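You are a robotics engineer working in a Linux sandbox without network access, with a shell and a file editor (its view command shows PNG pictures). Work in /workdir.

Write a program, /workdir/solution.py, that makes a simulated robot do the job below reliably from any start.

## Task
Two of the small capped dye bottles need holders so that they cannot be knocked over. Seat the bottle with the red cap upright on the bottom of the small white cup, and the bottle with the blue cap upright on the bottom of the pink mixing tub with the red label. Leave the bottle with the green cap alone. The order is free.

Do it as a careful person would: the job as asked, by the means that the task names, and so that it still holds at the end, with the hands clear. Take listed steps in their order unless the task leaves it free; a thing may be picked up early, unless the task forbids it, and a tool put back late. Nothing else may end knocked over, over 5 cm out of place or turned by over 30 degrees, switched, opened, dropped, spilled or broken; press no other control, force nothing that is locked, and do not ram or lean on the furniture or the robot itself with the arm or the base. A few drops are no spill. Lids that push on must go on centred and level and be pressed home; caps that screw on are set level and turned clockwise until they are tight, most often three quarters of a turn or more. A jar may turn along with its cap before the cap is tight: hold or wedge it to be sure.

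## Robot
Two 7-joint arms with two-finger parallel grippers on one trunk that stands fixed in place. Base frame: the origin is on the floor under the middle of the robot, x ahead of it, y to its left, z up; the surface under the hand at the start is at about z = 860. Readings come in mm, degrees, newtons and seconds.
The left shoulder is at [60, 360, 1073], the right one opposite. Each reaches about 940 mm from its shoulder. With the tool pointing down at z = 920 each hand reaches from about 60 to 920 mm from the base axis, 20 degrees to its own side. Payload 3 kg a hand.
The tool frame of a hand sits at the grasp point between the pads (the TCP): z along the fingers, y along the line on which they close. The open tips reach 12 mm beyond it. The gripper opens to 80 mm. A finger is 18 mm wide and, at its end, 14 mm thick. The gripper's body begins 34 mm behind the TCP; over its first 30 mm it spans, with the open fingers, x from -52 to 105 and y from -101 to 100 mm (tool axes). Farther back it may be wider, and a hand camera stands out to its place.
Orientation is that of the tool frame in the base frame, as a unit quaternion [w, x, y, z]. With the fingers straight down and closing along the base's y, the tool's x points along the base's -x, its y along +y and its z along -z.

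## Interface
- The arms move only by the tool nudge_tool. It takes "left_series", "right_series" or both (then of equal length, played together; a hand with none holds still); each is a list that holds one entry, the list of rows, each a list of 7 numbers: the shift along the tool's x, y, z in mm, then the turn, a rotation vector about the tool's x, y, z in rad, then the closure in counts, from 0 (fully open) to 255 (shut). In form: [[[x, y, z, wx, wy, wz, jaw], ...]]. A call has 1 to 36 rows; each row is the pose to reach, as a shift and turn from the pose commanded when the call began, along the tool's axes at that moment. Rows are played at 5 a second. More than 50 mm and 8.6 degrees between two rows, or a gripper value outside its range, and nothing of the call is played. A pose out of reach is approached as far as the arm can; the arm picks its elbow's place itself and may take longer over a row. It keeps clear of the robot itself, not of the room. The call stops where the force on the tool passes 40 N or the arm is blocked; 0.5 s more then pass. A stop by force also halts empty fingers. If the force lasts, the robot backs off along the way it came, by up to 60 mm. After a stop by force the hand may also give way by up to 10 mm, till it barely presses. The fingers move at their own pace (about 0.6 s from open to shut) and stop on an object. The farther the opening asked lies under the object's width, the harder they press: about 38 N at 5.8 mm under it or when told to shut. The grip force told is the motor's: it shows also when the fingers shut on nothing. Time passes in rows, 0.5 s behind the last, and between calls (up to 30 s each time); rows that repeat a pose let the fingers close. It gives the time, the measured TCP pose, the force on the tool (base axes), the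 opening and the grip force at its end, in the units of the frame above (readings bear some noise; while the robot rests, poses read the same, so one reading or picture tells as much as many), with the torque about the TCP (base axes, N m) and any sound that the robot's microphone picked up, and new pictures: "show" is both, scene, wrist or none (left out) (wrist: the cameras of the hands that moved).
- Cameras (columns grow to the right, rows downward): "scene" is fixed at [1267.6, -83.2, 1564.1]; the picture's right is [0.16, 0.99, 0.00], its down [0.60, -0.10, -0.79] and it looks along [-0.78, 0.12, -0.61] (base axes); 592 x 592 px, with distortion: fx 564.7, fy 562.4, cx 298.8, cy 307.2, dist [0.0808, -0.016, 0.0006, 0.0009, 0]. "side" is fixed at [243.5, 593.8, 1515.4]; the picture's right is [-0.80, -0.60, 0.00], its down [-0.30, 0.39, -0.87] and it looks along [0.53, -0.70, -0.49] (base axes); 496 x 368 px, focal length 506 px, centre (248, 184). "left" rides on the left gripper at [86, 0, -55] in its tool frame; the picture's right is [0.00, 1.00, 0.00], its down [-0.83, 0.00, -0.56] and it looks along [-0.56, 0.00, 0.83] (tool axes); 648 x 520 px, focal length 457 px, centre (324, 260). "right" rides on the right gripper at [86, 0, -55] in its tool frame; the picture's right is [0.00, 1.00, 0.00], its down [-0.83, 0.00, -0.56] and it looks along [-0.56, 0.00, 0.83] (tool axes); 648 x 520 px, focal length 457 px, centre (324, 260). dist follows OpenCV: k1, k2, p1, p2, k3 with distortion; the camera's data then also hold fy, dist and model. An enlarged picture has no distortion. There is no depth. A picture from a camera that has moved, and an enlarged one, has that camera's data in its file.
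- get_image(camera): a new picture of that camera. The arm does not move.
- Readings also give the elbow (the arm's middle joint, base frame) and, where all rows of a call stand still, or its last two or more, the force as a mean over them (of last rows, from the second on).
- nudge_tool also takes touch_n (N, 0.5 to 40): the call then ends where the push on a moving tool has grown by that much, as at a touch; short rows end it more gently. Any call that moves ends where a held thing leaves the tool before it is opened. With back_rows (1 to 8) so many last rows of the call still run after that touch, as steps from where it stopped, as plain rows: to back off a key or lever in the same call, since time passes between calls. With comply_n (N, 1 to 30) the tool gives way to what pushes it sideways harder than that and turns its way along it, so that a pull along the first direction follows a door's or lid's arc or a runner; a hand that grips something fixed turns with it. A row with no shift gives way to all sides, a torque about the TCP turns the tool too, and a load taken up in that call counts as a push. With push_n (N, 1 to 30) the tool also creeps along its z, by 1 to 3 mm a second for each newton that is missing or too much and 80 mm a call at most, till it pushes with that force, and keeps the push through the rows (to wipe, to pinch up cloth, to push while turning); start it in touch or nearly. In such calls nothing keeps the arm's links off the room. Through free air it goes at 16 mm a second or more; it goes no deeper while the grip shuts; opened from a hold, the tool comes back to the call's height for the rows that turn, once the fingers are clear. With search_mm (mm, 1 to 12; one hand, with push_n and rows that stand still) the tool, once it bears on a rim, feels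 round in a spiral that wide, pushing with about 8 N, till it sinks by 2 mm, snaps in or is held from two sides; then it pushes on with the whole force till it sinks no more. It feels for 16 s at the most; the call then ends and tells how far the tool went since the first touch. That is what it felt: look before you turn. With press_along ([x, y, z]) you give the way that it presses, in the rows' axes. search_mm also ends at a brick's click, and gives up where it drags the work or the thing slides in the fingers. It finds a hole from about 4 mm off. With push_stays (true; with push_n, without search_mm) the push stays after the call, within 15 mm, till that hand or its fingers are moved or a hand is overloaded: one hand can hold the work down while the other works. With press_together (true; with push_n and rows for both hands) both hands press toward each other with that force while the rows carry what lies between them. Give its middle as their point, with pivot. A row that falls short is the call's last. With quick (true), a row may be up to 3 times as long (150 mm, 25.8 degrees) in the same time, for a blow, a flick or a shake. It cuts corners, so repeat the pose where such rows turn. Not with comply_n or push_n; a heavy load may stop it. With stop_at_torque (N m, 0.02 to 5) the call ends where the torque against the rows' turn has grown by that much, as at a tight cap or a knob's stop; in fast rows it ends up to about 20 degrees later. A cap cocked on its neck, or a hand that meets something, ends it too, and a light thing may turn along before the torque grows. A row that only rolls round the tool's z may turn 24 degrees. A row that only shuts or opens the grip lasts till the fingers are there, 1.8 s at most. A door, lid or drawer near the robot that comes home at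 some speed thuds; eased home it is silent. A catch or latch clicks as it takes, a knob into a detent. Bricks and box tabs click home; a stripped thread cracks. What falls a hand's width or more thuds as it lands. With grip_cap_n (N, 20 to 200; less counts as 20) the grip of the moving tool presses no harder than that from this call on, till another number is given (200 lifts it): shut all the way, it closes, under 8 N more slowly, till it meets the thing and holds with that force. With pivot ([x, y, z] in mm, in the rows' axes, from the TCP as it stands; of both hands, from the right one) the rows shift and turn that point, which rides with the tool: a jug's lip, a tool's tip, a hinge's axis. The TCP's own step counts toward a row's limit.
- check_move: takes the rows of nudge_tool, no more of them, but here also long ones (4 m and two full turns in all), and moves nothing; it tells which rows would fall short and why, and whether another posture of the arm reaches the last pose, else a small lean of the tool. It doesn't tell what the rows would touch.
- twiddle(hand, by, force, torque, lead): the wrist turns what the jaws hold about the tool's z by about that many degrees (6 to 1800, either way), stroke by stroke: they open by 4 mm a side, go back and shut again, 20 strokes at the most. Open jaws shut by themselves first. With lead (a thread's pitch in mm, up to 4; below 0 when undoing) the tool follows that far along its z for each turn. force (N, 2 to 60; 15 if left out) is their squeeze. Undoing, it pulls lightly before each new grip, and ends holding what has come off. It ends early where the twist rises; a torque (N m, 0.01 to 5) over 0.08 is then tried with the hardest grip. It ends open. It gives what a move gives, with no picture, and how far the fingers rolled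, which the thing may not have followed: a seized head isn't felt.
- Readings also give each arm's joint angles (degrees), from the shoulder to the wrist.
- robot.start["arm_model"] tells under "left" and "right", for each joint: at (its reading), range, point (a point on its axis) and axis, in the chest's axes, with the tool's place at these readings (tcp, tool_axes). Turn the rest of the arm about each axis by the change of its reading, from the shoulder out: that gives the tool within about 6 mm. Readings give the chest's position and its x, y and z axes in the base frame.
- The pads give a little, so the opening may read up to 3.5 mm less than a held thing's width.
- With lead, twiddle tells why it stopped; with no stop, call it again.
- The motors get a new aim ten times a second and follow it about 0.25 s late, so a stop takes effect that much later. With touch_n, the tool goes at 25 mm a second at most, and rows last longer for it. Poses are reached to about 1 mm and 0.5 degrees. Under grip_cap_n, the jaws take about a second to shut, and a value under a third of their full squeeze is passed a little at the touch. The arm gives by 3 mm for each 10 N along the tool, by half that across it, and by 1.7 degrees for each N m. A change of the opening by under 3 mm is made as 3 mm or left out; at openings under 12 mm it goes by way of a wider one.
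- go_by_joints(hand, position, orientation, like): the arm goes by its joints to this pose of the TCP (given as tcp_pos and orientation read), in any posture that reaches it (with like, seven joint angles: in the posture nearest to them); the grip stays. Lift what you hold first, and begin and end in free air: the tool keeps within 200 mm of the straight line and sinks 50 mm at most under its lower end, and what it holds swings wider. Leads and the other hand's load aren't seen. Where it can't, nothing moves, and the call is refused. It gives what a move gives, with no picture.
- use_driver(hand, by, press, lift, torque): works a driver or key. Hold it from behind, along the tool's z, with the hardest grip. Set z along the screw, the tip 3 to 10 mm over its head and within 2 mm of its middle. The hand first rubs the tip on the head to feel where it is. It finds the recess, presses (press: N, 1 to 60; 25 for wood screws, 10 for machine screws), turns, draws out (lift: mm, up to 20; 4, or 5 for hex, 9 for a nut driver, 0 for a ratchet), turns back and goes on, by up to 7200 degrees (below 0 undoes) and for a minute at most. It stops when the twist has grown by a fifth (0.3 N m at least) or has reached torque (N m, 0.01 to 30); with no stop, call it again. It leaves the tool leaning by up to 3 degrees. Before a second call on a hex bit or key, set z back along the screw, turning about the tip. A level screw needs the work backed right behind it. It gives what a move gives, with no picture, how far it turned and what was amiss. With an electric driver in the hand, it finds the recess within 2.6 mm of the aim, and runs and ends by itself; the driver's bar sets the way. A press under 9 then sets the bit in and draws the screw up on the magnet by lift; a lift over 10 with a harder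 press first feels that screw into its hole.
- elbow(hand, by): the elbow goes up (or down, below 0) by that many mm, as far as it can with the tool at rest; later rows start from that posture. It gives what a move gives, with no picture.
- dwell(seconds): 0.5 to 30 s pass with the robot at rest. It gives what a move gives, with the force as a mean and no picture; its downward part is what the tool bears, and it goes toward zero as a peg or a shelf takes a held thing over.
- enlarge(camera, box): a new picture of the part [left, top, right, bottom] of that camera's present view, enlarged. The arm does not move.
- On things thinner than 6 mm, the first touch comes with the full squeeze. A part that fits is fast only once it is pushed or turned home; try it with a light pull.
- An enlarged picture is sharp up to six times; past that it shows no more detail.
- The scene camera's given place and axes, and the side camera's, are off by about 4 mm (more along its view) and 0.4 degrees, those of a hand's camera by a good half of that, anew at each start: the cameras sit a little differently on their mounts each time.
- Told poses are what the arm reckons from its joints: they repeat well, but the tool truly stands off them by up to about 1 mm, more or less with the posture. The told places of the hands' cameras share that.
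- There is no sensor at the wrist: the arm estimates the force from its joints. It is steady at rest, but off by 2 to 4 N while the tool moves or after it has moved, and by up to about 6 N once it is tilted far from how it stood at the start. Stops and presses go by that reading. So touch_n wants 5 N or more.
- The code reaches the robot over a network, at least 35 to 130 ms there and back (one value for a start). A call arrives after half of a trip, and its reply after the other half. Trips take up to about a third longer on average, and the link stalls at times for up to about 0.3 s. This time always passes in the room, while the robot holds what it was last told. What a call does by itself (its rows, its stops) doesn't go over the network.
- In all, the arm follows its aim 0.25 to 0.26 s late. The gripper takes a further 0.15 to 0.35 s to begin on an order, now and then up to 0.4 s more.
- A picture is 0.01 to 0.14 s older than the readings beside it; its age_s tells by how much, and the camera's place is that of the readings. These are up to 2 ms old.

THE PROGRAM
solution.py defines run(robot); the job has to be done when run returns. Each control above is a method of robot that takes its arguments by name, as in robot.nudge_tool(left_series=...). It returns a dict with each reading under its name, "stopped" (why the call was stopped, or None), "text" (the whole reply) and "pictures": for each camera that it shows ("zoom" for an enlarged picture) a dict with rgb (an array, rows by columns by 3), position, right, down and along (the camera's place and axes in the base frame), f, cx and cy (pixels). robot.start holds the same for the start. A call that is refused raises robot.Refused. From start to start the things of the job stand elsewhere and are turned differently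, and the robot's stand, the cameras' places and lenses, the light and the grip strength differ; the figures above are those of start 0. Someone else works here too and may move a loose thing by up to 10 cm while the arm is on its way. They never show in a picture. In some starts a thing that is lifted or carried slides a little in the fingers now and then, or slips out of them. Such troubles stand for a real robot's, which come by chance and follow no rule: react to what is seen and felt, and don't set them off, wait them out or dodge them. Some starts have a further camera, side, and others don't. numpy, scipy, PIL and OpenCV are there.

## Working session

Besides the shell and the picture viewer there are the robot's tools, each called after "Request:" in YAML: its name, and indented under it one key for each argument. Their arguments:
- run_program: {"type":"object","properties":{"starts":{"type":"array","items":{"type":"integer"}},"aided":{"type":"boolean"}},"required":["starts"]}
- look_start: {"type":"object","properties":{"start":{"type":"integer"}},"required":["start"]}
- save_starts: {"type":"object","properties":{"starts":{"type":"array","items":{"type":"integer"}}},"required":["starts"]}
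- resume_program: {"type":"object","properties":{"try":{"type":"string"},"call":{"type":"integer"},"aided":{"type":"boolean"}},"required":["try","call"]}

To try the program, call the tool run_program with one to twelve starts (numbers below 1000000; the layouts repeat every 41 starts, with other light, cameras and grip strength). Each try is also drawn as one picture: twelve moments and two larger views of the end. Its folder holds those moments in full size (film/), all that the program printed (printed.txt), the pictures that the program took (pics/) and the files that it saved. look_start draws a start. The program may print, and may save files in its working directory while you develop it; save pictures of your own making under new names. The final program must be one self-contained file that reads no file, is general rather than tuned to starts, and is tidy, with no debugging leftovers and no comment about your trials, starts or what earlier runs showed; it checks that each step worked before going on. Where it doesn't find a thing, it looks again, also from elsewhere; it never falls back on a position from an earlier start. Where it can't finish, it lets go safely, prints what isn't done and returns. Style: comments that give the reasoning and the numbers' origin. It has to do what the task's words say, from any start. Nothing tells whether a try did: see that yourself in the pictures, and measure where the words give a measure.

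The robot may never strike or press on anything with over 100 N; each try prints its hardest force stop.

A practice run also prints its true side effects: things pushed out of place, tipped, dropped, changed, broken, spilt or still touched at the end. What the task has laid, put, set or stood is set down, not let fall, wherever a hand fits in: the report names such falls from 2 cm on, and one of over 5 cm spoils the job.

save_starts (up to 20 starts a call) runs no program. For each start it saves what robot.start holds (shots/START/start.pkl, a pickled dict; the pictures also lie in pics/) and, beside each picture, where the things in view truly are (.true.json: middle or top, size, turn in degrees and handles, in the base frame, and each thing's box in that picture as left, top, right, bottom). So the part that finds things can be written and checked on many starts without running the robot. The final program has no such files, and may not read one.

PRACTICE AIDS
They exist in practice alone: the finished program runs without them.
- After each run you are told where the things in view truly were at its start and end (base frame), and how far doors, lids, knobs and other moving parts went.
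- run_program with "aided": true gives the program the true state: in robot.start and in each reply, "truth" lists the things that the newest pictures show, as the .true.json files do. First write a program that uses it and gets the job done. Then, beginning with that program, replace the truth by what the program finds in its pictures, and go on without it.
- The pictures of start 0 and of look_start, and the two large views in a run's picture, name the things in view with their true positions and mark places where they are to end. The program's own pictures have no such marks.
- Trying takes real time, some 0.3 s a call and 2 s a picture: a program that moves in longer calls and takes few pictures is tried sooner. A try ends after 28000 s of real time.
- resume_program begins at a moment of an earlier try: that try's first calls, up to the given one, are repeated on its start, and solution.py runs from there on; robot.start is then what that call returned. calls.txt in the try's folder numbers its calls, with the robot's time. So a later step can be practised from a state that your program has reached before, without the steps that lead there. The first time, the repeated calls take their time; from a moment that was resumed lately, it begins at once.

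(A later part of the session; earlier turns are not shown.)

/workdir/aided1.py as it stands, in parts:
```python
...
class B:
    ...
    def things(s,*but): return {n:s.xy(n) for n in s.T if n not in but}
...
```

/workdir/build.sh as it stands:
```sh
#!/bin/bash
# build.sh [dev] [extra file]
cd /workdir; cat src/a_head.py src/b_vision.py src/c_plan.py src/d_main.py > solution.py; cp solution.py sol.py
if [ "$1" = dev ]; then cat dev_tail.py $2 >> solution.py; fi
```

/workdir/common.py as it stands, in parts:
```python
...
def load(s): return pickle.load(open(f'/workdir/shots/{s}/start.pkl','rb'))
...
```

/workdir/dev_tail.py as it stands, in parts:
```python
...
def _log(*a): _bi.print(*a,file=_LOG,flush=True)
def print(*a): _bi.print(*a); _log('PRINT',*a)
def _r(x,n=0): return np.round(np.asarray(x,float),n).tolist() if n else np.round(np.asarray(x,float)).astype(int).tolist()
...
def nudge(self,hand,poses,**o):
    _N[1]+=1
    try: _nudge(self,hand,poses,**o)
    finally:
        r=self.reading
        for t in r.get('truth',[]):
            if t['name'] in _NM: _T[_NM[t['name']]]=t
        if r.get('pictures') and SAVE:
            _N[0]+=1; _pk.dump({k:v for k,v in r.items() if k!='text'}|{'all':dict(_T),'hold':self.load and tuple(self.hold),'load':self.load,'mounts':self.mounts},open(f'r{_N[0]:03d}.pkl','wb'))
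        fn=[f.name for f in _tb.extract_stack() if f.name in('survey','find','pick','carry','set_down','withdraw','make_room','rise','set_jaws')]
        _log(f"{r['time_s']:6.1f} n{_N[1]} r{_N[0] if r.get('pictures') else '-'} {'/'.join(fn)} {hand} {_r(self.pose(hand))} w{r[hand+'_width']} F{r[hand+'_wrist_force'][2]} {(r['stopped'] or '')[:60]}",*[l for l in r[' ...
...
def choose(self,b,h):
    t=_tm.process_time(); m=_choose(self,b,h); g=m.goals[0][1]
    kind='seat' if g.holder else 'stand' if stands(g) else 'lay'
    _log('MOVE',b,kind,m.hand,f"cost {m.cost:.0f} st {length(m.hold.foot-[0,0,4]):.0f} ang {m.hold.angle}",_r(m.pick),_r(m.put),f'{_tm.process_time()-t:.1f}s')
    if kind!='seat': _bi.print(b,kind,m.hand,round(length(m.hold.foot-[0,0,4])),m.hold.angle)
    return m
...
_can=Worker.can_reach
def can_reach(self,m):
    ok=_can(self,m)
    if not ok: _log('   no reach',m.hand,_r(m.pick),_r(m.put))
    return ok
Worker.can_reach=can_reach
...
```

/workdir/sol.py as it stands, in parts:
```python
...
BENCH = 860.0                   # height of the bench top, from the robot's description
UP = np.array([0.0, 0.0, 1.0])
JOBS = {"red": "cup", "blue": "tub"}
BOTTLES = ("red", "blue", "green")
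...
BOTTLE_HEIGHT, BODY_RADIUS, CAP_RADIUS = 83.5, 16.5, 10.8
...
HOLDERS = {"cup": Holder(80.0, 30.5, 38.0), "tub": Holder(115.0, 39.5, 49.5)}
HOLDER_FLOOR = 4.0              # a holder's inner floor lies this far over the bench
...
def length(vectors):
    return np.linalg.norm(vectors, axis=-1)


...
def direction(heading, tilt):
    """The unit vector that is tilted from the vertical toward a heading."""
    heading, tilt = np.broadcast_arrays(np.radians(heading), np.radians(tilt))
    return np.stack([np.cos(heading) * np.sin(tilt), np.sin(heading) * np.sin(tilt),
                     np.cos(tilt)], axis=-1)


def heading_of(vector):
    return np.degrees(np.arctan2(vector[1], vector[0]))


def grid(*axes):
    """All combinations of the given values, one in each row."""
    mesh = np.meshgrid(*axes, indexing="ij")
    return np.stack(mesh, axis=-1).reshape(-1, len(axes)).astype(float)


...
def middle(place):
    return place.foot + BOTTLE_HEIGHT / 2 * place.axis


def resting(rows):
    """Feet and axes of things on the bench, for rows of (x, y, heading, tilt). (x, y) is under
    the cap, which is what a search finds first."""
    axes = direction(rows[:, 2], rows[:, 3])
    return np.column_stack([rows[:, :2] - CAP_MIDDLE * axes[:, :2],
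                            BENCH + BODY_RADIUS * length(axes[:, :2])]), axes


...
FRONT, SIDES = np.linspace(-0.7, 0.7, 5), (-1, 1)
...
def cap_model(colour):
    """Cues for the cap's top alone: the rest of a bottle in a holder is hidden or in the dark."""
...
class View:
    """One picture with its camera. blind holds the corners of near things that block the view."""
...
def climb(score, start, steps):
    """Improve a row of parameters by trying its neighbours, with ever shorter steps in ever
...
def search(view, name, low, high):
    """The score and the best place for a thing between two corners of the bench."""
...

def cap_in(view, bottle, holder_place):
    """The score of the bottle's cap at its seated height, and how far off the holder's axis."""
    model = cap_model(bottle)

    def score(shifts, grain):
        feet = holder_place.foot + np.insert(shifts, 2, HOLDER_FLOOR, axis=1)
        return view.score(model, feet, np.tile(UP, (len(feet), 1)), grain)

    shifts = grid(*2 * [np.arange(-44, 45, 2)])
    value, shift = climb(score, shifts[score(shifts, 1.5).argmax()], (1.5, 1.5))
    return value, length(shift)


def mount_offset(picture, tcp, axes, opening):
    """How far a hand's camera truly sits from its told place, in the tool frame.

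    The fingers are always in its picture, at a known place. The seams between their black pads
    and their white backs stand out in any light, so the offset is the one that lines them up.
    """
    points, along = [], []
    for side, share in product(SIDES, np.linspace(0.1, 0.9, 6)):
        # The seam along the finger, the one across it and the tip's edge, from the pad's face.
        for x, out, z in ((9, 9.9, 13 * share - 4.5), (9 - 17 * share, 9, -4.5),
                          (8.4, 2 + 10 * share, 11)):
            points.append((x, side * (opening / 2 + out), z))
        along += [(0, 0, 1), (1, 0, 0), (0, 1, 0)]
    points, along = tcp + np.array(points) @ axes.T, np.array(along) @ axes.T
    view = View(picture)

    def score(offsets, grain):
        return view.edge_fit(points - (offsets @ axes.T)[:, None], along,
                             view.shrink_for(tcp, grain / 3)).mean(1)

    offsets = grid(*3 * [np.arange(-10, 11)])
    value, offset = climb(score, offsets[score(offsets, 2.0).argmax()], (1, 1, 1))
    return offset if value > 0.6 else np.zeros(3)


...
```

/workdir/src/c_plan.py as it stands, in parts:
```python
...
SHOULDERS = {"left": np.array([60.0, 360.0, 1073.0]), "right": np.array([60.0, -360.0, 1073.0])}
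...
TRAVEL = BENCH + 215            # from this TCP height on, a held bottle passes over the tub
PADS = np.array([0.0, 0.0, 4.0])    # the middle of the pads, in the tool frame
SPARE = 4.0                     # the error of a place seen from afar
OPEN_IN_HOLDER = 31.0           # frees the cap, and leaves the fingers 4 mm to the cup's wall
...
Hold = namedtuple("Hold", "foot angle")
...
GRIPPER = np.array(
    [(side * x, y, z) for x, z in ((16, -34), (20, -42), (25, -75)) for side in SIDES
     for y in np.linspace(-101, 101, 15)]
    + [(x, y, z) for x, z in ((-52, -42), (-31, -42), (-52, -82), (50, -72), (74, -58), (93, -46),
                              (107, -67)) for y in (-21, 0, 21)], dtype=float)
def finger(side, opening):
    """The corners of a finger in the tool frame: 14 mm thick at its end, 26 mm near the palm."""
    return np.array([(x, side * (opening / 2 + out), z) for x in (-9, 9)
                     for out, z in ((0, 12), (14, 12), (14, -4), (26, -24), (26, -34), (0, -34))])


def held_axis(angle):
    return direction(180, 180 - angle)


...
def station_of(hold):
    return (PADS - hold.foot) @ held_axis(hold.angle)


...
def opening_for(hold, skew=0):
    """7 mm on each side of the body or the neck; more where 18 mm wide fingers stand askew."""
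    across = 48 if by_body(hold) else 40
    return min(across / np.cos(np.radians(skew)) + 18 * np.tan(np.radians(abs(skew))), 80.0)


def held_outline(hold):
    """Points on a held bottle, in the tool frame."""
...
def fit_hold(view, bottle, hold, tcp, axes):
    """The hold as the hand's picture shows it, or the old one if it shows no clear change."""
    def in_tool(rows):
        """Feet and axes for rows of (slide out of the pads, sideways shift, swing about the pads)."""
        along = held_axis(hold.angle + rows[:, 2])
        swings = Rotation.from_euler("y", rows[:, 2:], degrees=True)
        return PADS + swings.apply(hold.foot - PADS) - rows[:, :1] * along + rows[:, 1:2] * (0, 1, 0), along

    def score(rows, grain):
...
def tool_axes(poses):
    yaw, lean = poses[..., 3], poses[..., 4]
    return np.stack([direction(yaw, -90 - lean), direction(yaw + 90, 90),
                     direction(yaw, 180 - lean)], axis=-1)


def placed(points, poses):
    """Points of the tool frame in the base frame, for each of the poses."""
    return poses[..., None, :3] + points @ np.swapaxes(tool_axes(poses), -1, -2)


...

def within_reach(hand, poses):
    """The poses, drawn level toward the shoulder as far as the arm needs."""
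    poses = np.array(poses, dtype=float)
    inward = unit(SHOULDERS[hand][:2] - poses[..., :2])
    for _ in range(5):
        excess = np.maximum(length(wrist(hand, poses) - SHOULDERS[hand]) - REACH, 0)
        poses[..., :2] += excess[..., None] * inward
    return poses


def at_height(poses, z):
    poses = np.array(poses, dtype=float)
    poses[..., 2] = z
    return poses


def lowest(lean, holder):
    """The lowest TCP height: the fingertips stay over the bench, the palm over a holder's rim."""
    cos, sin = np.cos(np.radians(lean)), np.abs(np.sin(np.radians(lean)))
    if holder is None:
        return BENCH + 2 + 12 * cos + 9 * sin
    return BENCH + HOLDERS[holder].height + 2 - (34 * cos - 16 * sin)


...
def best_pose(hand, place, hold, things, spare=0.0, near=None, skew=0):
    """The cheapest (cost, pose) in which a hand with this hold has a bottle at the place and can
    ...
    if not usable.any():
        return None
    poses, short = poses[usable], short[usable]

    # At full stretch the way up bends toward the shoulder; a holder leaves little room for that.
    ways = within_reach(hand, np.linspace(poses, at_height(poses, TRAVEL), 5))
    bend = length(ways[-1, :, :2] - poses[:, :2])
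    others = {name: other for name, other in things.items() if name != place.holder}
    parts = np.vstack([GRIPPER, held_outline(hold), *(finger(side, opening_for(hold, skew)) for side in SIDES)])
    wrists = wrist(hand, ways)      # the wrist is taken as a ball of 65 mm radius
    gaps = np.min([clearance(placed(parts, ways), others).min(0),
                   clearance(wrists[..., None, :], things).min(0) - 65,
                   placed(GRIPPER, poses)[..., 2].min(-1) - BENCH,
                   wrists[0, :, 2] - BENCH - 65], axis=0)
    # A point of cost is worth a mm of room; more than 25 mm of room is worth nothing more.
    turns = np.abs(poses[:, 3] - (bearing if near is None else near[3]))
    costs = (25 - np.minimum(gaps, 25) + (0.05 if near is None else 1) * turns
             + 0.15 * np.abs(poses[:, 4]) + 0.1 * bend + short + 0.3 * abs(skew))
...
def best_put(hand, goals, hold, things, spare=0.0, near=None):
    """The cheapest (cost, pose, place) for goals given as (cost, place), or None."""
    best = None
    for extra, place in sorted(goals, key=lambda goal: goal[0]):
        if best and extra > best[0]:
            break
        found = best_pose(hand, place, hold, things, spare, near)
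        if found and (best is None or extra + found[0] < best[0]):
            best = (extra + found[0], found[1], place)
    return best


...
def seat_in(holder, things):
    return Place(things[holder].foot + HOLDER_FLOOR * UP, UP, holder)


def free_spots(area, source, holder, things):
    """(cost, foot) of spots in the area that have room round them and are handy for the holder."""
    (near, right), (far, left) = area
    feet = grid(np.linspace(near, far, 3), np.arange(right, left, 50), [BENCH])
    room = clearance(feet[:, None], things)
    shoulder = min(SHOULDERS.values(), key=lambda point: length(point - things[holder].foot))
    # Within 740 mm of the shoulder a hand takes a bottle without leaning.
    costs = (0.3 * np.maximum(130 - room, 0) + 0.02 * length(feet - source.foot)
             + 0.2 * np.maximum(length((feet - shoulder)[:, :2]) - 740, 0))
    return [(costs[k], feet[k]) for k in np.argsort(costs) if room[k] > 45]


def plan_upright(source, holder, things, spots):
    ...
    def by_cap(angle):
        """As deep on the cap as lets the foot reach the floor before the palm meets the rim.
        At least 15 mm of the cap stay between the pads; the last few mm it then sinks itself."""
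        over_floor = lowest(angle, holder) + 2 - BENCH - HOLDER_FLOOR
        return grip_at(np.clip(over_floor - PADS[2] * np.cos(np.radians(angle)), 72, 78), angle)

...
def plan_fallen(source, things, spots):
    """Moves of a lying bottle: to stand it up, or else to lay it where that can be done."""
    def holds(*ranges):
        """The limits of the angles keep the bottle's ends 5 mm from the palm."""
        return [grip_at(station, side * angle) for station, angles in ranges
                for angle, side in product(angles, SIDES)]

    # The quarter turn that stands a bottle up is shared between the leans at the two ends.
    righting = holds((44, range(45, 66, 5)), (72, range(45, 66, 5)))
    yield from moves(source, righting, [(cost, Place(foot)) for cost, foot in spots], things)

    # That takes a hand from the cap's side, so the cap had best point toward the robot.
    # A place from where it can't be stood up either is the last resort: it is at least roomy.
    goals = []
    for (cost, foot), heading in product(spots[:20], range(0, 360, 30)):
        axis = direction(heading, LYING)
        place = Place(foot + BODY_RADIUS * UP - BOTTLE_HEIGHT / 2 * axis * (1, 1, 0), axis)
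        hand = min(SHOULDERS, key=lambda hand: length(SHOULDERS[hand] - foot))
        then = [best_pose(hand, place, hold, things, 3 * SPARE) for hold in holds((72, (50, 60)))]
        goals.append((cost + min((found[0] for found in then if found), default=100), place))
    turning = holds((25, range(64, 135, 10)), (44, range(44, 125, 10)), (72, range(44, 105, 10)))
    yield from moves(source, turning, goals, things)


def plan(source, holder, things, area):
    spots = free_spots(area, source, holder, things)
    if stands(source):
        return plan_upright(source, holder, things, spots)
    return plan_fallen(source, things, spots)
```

```bash
cd /workdir && cp -r src src_old2 && cat > src/d_main.py <<'EOF'
# ---------------------------------------------------------------------------------------------
# Doing.
# ---------------------------------------------------------------------------------------------

WORK_AREA = np.array([(450.0, -750.0), (1050.0, 750.0)])    # the bench, as far as the arms reach
SURE = 0.63                     # things score about 0.85 in a hand's picture, look-alikes under 0.6
LIKELY = 0.5                    # enough for a thing that shows where it is expected
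EMPTY = 15.0                    # jaws that read less than this hold no bottle
SHALLOW = 85.0                  # from this station on, the fingertips hold only 6 mm of the cap
MOVES_PER_BOTTLE = 20

Sighting = namedtuple("Sighting", "doubt camera place")
Load = namedtuple("Load", "hand bottle source pose")        # and where and how it was taken


class Setback(Exception):
    """A step didn't work out. A new look and a new plan may mend it."""


class Stuck(Exception):
    """There is nothing left to try for this bottle."""


def own_side(hand, x, y, z, yaw=0.0):
    """A pose with the fingers straight down, mirrored for the right hand."""
    side = np.sign(SHOULDERS[hand][1])
    return np.array([x, side * y, z, side * yaw, 0.0])


class Worker:
    def __init__(self, robot):
        self.robot, self.reading = robot, robot.start
        self.yaws = dict.fromkeys(SHOULDERS, 0.0)
        self.openings = dict.fromkeys(SHOULDERS, 80.0)
        self.mounts = {hand: mount_offset(robot.start["pictures"][hand], *self.frame(hand),
                                          robot.start[hand + "_width"]) for hand in SHOULDERS}
        self.things = {}            # where the things are believed to be
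        self.doubts = {}            # how many mm that may be off
        self.first_seen = {}        # tells which part of the bench is in use
        self.last_seen = {}         # where to begin looking for a thing that is missing
        self.fresh = set()          # what a hand's camera showed in the latest look
        self.seated = set()
        self.load = self.hold = None
        self.blocked = []           # poses that have proved unfit

    # --- Readings and looks ---

    def frame(self, hand):
        w, x, y, z = self.reading[hand + "_orientation"]
        axes = Rotation.from_quat([x, y, z, w]).as_matrix()
        return np.array(self.reading[hand + "_tcp_pos"]), axes

    def pose(self, hand):
        """The measured pose. The yaw counts on past a half turn, as the last joint does."""
        tcp, axes = self.frame(hand)
        yaw = heading_of(axes[:, 1]) - 90
        self.yaws[hand] = yaw + 360 * round((self.yaws[hand] - yaw) / 360)
        return np.array([*tcp, self.yaws[hand], np.degrees(np.arctan2(-axes[2, 0], -axes[2, 2]))])

    def view(self, camera, with_load=False):
        """A hand's view leaves out its fingers and, unless it is asked for, what they hold."""
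        picture = self.reading["pictures"][camera]
        if camera not in SHOULDERS:
            return View(picture)
        tcp, axes = self.frame(camera)
        blind = [finger(side, self.reading[camera + "_width"]) * (1.2, 1, 1.15) for side in SIDES]
        if self.load and self.load.hand == camera and not with_load:
            blind.append(held_outline(self.hold) * (1, 1.25, 1.1))
        return View(picture, axes @ self.mounts[camera], [tcp + part @ axes.T for part in blind])

    def look(self):
        """Bring what is known up to date from the latest pictures."""
        held = self.load and self.load.bottle
        if held:                    # it may have slid or swung in the fingers
            self.hold = fit_hold(self.view(self.load.hand, with_load=True), held, self.hold,
                                 *self.frame(self.load.hand))
        views = {camera: self.view(camera) for camera in self.reading["pictures"]}
        self.fresh = set()
        for bottle, holder in JOBS.items():
            for _, camera, place in self.locate(holder, views):
                if camera in SHOULDERS and bottle != held and seated(views[camera], bottle, place):
                    self.seated.add(bottle)
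                    self.last_seen[bottle] = place.foot
                    self.things.pop(bottle, None)
        for bottle in BOTTLES:
            if bottle != held and bottle not in self.seated:
                self.locate(bottle, views)

    def locate(self, name, views):
        """Look for a thing on the bench and note its place. Gives all sightings of it."""
        known = self.things.get(name)
        # A thing may have been moved by 10 cm; the cap of one that fell lies farther off still.
        window = (known.foot[:2] - 180, known.foot[:2] + 180) if known else WORK_AREA
        sightings = []
        for camera, view in views.items():
            score, place = search(view, name, *window)
            expected = known and place and apart(place, known) < 20
            if score < (LIKELY if expected else SURE) or (name in BOTTLES and self.inside(place)):
                continue
            # A good fit is off by 1.4 % of the distance at most, in a fixed camera by 2 %.
            doubt = length(view.eye - place.foot) / score ** 3 / (120 if camera in SHOULDERS else 80)
            sightings.append(Sighting(doubt, camera, place))
        if sightings:
            doubt, camera, place = min(sightings, key=lambda sighting: sighting.doubt)
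            # A poorer sighting counts only if it shows that the thing has moved.
            if (not known or doubt < 1.5 * self.doubts[name]
                    or apart(place, known) > doubt + self.doubts[name]):
                self.things[name], self.doubts[name] = place, doubt
                self.first_seen.setdefault(name, place.foot)
                self.last_seen[name] = middle(place)
            if camera in SHOULDERS:
                self.fresh.add(name)
        return sightings

    def inside(self, place):
        return any(length((middle(place) - self.things[name].foot)[:2]) < holder.foot_radius
                   for name, holder in HOLDERS.items() if name in self.things)

    def obstacles(self, bottle):
        return {name: place for name, place in self.things.items() if name != bottle}

    # --- Motions ---

    def rows(self, hand, poses):
        """Poses as rows of nudge_tool: shifts and turns from where the hand is now."""
        tcp, axes = self.frame(hand)
        poses = within_reach(hand, poses)
        turns = Rotation.from_matrix(axes.T @ tool_axes(poses)).as_rotvec()
        jaws = np.full(len(poses), round(255 * (1 - self.openings[hand] / 80)))
        rows = np.column_stack([(poses[:, :3] - tcp) @ axes, turns, jaws])
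        return {hand + "_series": [rows.tolist()]}

    def nudge(self, hand, poses, **options):
        try:
            self.reading = self.robot.nudge_tool(**self.rows(hand, poses), **options)
        except self.robot.Refused as refusal:
            raise Setback(f"a move was refused ({refusal})") from refusal
        if self.load and self.reading[self.load.hand + "_width"] < EMPTY:
            self.load = None
            raise Setback("the bottle slipped out of the fingers")

    def move(self, hand, waypoints, speed=180.0, show=None, touch_n=None):
        """Go through the waypoints at that many mm/s and at most 28 degrees/s, easing in and out.
        With touch_n the hand stops at a touch, and the result tells whether it did."""
        path = np.vstack([self.pose(hand), waypoints])
        steps = np.diff(path, axis=0)
        spans = np.maximum(length(steps[:, :3]) / speed, length(steps[:, 3:]) / 28) + 1e-3
        times = np.cumsum([0, *spans])
        calls = int(np.ceil(times[-1] / 6))     # 6 s fit into a call and turn less than half round
        for call in range(calls):
            pace = np.ones(int(np.ceil(5 * times[-1] / calls)) + 2)
            pace[[1, -2]], pace[[0, -1]] = 2 / 3, 1 / 3
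            moments = (call + np.cumsum(pace) / pace.sum()) * times[-1] / calls
            poses = np.column_stack([np.interp(moments, times, column) for column in path.T])
            options = {"show": show if call == calls - 1 else None, "touch_n": touch_n}
            self.nudge(hand, poses, **{key: value for key, value in options.items() if value})
            stopped = self.reading["stopped"]
            if stopped and touch_n:
                return True
            # Poses are reached to about 2 mm and 0.5 degrees.
            if length(self.pose(hand) - within_reach(hand, poses[-1])) > 6:
                raise Setback(f"the {hand} hand fell short ({stopped or 'out of reach'})")
        if show:
            self.look()
        return False

    def set_jaws(self, hand, opening):
        self.openings[hand] = opening
        self.nudge(hand, [self.pose(hand)] * 2)

    def rise(self, hand, speed=80.0, show=None):
        pose = self.pose(hand)
        self.move(hand, at_height(pose, max(pose[2], TRAVEL)), speed, show)

    def travel(self, hand, pose, show=None):
        """Go to a pose by way of the travelling height."""
        start = self.pose(hand)
        way = [at_height(start, max(start[2], TRAVEL)), at_height(pose, max(pose[2], TRAVEL)), pose]
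        self.move(hand, way, 110.0 if self.load else 180.0, show)

    def make_room(self, hand):
        """Park the other hand high up at its own side."""
        other = "left" if hand == "right" else "right"
        parked = own_side(other, 420, 500, 1250)
        if length(self.pose(other) - parked) > 20:
            self.travel(other, parked)

    def can_reach(self, move):
        """Ask the robot whether the joints allow the whole move."""
        over_pick, over_put = at_height(move.pick, TRAVEL), at_height(move.put, TRAVEL)
        poses = np.vstack([np.linspace(self.pose(move.hand), over_pick, 8)[1:], move.pick,
                           np.linspace(over_pick, over_put, 8), move.put])
        try:
            reply = self.robot.check_move(**self.rows(move.hand, poses))
        except self.robot.Refused:
            return False
        return "every row is in reach" in reply["text"]

    # --- Steps of the job ---

    def survey(self, x=520.0, y=280.0, z=1330.0, yaw=0.0):
        """Look at the whole bench from high up, with each hand over its own half."""
        for hand in sorted(SHOULDERS, key=lambda hand: self.pose(hand)[2]):     # the lower one first
            self.openings[hand] = 80.0
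            self.travel(hand, own_side(hand, x, y, z, yaw), show="both")

    def find(self, name):
        """Look round the place where a thing was seen last, then at the bench from all sides."""
        def missing():
            return name not in self.things and name not in self.seated

        for turn in (0, 50, -50) if name in self.last_seen else ():
            if missing():
                spot = self.last_seen[name]
                hand = nearer_hand(spot)
                yaw = heading_of(spot - SHOULDERS[hand]) + turn
                # From this pose the camera has the spot in the middle of its free view.
                x, y, _ = spot - 80 * direction(yaw, 90)
                self.make_room(hand)
                self.openings[hand] = 80.0
                self.travel(hand, np.array([x, y, 1150, yaw, 0]), show="both")
        for viewpoint in ((520, 280, 1330, 0), (560, 420, 1250, -50), (560, 200, 1250, 40),
                          (430, 200, 1200, -15)):
            if missing():
                self.survey(*viewpoint)
        return not missing()

    def choose(self, bottle, holder):
        """The best move of the bottle that the arm can make and that hasn't failed before."""
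        area = area_round(list(self.first_seen.values()))
        for move in plan(self.things[bottle], holder, self.obstacles(bottle), area):
            if all(length(pose - bad) > 20 for bad in self.blocked for pose in (move.pick, move.put)):
                self.make_room(move.hand)
                if self.can_reach(move):
                    return move
        raise Stuck("no hand can get it there")

    def pick(self, bottle, move):
        """Take the bottle. It is looked at from just above and again between the open fingers."""
        hand = move.hand
        self.openings[hand] = opening_for(move.hold, move.skew)
        self.travel(hand, at_height(move.pick, move.pick[2] + 65), show="both")
        if bottle not in self.fresh:
            self.things.pop(bottle, None)
            self.blocked.append(move.pick)
            raise Setback("it doesn't show under the hand")
        found = best_pose(hand, self.things[bottle], move.hold, self.obstacles(bottle),
                          near=move.pick, skew=move.skew)
        if not found or length(found[1][:3] - move.pick[:3]) > 15:
            raise Setback("things don't stand as they did")

        pose = found[1]
        if self.move(hand, [at_height(pose, pose[2] + 45), pose], 25, "wrist", touch_n=8):
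            self.blocked.append(move.pick)
            raise Setback("the hand met something on its way down")
        source, (tcp, axes) = self.things[bottle], self.frame(hand)
        miss = (source.foot + station_of(move.hold) * source.axis - tcp) @ axes - PADS
        if length(miss) > 7:        # the pads are 18 mm wide
            raise Setback("it isn't between the pads")

        self.set_jaws(hand, 0.0)
        del self.things[bottle]
        if self.reading[hand + "_width"] < EMPTY:
            raise Setback("the jaws closed on nothing")
        # The jaws have centred it along their own line.
        self.hold = Hold(move.hold.foot + miss * (1, 0, 1), move.hold.angle)
        self.load = Load(hand, bottle, source, pose)
        self.rise(hand, show="wrist")
        if station_of(self.hold) > SHALLOW:
            raise Setback("it has slid down to the fingertips")

    def carry(self, goals):
        """Take the held bottle over the best goal. Gives the pose to put it down in, once a look
        from there has confirmed it."""
        hand, holder, over = self.load.hand, goals[0][1].holder, None
        for _ in range(6):
            if holder:
                goals = [(0, seat_in(holder, self.things))]
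            found = over is not None and best_put(hand, goals, self.hold, self.things, near=over)
            if found and length(found[1][:3] - over[:3]) < 12:
                if not holder or holder in self.fresh:
                    return found[1]
                # The holder doesn't show from here, so step back for a wider view.
                x, y, _ = over[:3] - 100 * direction(over[3], 90)
                self.travel(hand, np.array([x, y, 1200, *over[3:]]), show="both")
                over = None
                continue
            found = best_put(hand, goals, self.hold, self.things)
            if not found:
                break
            over = found[1]
            self.travel(hand, at_height(over, TRAVEL), show="both")
        raise Setback("there is no clear way to put it down")

    def set_down(self, pose, holder=None):
        """Lower the bottle until it touches, let go and draw the hand straight up."""
        hand, bottle = self.load.hand, self.load.bottle
        way = [at_height(pose, TRAVEL - 15), at_height(pose, pose[2] + 12)]
        if self.move(hand, way, 25, touch_n=8) and self.pose(hand)[2] > pose[2] + 25:
            self.blocked.append(pose)
            raise Setback("it met something on its way down")
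        self.move(hand, at_height(pose, max(pose[2] - 6, lowest(pose[4], holder))), 10, touch_n=5)
        tcp, axes = self.frame(hand)
        self.last_seen[bottle], self.load = tcp + axes @ self.hold.foot, None
        self.set_jaws(hand, OPEN_IN_HOLDER if holder else opening_for(self.hold))
        self.rise(hand, 60, "wrist")

    def withdraw(self):
        """Get both hands clear and empty. A bottle that is still held goes back to its place."""
        for hand in SHOULDERS:
            if self.pose(hand)[2] < TRAVEL - 10:
                self.rise(hand)
        if self.load:
            hand, _, source, pose = self.load
            found = best_pose(hand, source, self.hold, self.things, near=pose)
            if found:
                pose = found[1]
            else:                   # the pose that it was taken in, as low as it now hangs
                sink = placed(held_outline(self.hold), pose)[:, 2].min() - BENCH
                pose = at_height(pose, max(pose[2] - sink, lowest(pose[4], None)))
            self.travel(hand, at_height(pose, TRAVEL))
            self.set_down(pose)

    def seat(self, bottle, holder):
        """Move the bottle until it is seen upright in its holder."""
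        self.blocked.clear()
        for _ in range(MOVES_PER_BOTTLE):
            try:
                self.withdraw()
                if not self.find(holder):
                    raise Stuck(f"no camera shows the {holder}")
                if not self.find(bottle):
                    raise Stuck(f"no camera shows it on the bench or upright in the {holder}")
                if bottle in self.seated:
                    return
                move = self.choose(bottle, holder)
                self.pick(bottle, move)
                self.set_down(self.carry(move.goals), move.goals[0][1].holder)
            except Setback as setback:
                print(f"Setback with the {bottle} bottle: {setback}.")
        raise Stuck("it didn't get there in the moves allowed")

    def take_stock(self):
        """With empty hands, find all things anew, and so also which bottles are seated."""
        for _ in range(4):
            try:
                self.withdraw()
                self.seated.clear()
                self.survey()
                for name in (*HOLDERS, *BOTTLES):
                    self.find(name)
                return
            except Setback as setback:
                print(f"Setback in looking round: {setback}.")


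def run(robot):
    worker, reasons = Worker(robot), {}
    worker.take_stock()
    for _ in range(2):              # a second round mends what was in the way or got disturbed
        for bottle, holder in JOBS.items():
            try:
                worker.seat(bottle, holder)
                reasons[bottle] = "it didn't show there at the last look"
            except Stuck as reason:
                reasons[bottle] = reason
        worker.take_stock()
        if worker.seated == set(JOBS):
            print("Both bottles stand upright in their holders.")
            return
    for bottle in JOBS.keys() - worker.seated:
        print(f"Not done: the {bottle} bottle isn't seated in the {JOBS[bottle]}: {reasons[bottle]}.")
EOF
python - <<'EOF'
import re
p='src/a_head.py'; s=open(p).read()
s=s.replace('''def resting(rows):''','''def apart(one, other):
    """How far two places differ, at the foot or at a bottle's top."""
    shift = one.foot - other.foot
    return max(length(shift), length(shift + BOTTLE_HEIGHT * (one.axis - other.axis)))


def resting(rows):''')
open(p,'w').write(s)

p='src/b_vision.py'; s=open(p).read()
old=s[s.index('def cap_in('):s.index('def mount_offset(')]
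new='''def seated(view, bottle, holder_place):
    """Whether the bottle's cap shows in its holder, where that of an upright bottle would be."""
    model = cap_model(bottle)

    def score(shifts, grain):
        feet = holder_place.foot + np.insert(shifts, 2, HOLDER_FLOOR, axis=1)
        return view.score(model, feet, np.tile(UP, (len(feet), 1)), grain)

    shifts = grid(*2 * [np.arange(-44, 45, 2)])
    value, shift = climb(score, shifts[score(shifts, 1.5).argmax()], (1.5, 1.5))
    # A cap scores about 0.9, an empty holder under 0.45. A bottle that leans on the wall has its
    # cap farther out than an upright one can.
    return value > 0.65 and length(shift) < HOLDERS[JOBS[bottle]].foot_radius - BODY_RADIUS - 2


'''
s=s.replace(old,new)
open(p,'w').write(s)

p='src/c_plan.py'; s=open(p).read()
s=s.replace('''def within_reach(hand, poses):''','''def nearer_hand(point):
    return "left" if point[1] > 0 else "right"


def within_reach(hand, poses):''')
s=s.replace('''    shoulder = min(SHOULDERS.values(), key=lambda point: length(point - things[holder].foot))
''','''    shoulder = SHOULDERS[nearer_hand(things[holder].foot)]
''')
s=s.replace('''        hand = min(SHOULDERS, key=lambda hand: length(SHOULDERS[hand] - foot))
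        then = [best_pose(hand, place, hold, things, 3 * SPARE) for hold in holds((72, (50, 60)))]
''','''        then = [best_pose(nearer_hand(foot), place, hold, things, 3 * SPARE)
                for hold in holds((72, (50, 60)))]
''')
s=s.replace('''def free_spots(area,''','''def area_round(feet):
    """The corners of a strip of bench for putting a bottle down, from where things stood.
    It runs through their midst: the bench's edge may be just before them, clutter behind them."""
    (near, right, _), (far, left, _) = np.min(feet, axis=0), np.max(feet, axis=0)
    centre = np.mean(feet, axis=0)[0]
    return ((max(centre - 40, near + 25), max(right - 200, -560)),
            (min(centre + 40, far - 25), min(left + 200, 560)))


def free_spots(area,''')
s=s.replace('''        At least 15 mm of the cap stay between the pads; the last few mm it then sinks itself."""''','''        At least 13 mm of the cap stay between the fingers, even if it must then sink a few mm."""''')
s=s.replace('''    def in_tool(rows):
        """Feet and axes for rows of (slide out of the pads, sideways shift, swing about the pads)."""
        along = held_axis(hold.angle + rows[:, 2])
        swings = Rotation.from_euler("y", rows[:, 2:], degrees=True)
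        return PADS + swings.apply(hold.foot - PADS) - rows[:, :1] * along + rows[:, 1:2] * (0, 1, 0), along
''','''    def in_tool(rows):
        """Feet and axes for rows of (slide out of the pads, shift sideways, swing about them)."""
        along = held_axis(hold.angle + rows[:, 2])
        swung = Rotation.from_euler("y", rows[:, 2:], degrees=True).apply(hold.foot - PADS)
        return PADS + swung - rows[:, :1] * along + rows[:, 1:2] * (0, 1, 0), along
''')
s=s.replace('''    parts = np.vstack([GRIPPER, held_outline(hold), *(finger(side, opening_for(hold, skew)) for side in SIDES)])
''','''    fingers = [finger(side, opening_for(hold, skew)) for side in SIDES]
    parts = np.vstack([GRIPPER, held_outline(hold), *fingers])
''')
s=s.replace('''    """The cheapest (cost, pose, place) for goals given as (cost, place), or None."""''','''    """The cheapest (cost, pose) for goals given as (cost, place), or None."""''')
s=s.replace("best = (extra + found[0], found[1], place)","best = (extra + found[0], found[1])")
open(p,'w').write(s)

p='dev_tail.py'; s=open(p).read()
s=s.replace("""    ok=_can(self,m)
    if not ok: _log('   no reach',m.hand,_r(m.pick),_r(m.put))
    return ok""","""    cm=self.robot.check_move; got=[]
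    class R:
        Refused=self.robot.Refused
        def check_move(s,**k): r=cm(**k); got.append(r['text']); return r
    rb=self.robot; self.robot=R()
    try: ok=_can(self,m)
    finally: self.robot=rb
    if not ok: _log('   no reach',m.hand,_r(m.pick),_r(m.put),(got or [''])[0][:400].replace('\\n',' | '))
    return ok""")
s=s.replace("""st {length(m.hold.foot-[0,0,4]):.0f} ang {m.hold.angle}",""","""st {length(m.hold.foot-[0,0,4]):.0f} ang {m.hold.angle} skew {m.skew}",""")
s=s.replace("round(length(m.hold.foot-[0,0,4])),m.hold.angle)","round(length(m.hold.foot-[0,0,4])),m.hold.angle,m.skew)")
s=s.replace("'load':self.load,","'load':self.load and self.load[:2],")
s=s.replace("""e=f" e{np.linalg.norm(m[:2]-_T[n]['centre'][:2]):.1f}\"""","""e=f" e{np.linalg.norm(m[:2]-_T[n]['centre'][:2]):.1f}/{self.doubts[n]:.0f}\"""")
open(p,'w').write(s)
EOF
./build.sh dev; python -c "import sol"; awk 'length>100{print FILENAME":"FNR": "length}' src/*.py; python -m pyflakes sol.py 2>&1 | head
```

```text
src/d_main.py:101: 101
src/d_main.py:203: 101
src/d_main.py:232: 102
src/d_main.py:372: 102
python3.13: No module named pyflakes
```

```bash
cd /workdir && python - <<'EOF'
p='src/d_main.py'; s=open(p).read()
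s=s.replace('''            self.load = None
            raise Setback("the bottle slipped out of the fingers")''','''            self.last_seen[self.load.bottle], self.load = self.frame(hand)[0], None
            raise Setback("it slipped out of the fingers")''')
s=s.replace('''            doubt = length(view.eye - place.foot) / score ** 3 / (120 if camera in SHOULDERS else 80)
''','''            doubt = length(view.eye - place.foot) / score ** 3
            doubt /= 120 if camera in SHOULDERS else 80
''')
s=s.replace('''        for hand in sorted(SHOULDERS, key=lambda hand: self.pose(hand)[2]):     # the lower one first''','''        for hand in sorted(SHOULDERS, key=lambda hand: self.pose(hand)[2]):     # lower one first''')
s=s.replace('''            if all(length(pose - bad) > 20 for bad in self.blocked for pose in (move.pick, move.put)):''','''            if all(length(bad - (move.pick, move.put)).min() > 20 for bad in self.blocked):''')
s=s.replace('''        print(f"Not done: the {bottle} bottle isn't seated in the {JOBS[bottle]}: {reasons[bottle]}.")''','''        print(f"Not done: the {bottle} bottle isn't in the {JOBS[bottle]}; {reasons[bottle]}.")''')
open(p,'w').write(s)
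EOF
./build.sh dev; python -c "import sol"; awk 'length>100{print FILENAME":"FNR": "length}' src/*.py
```

```text
(no output)
```

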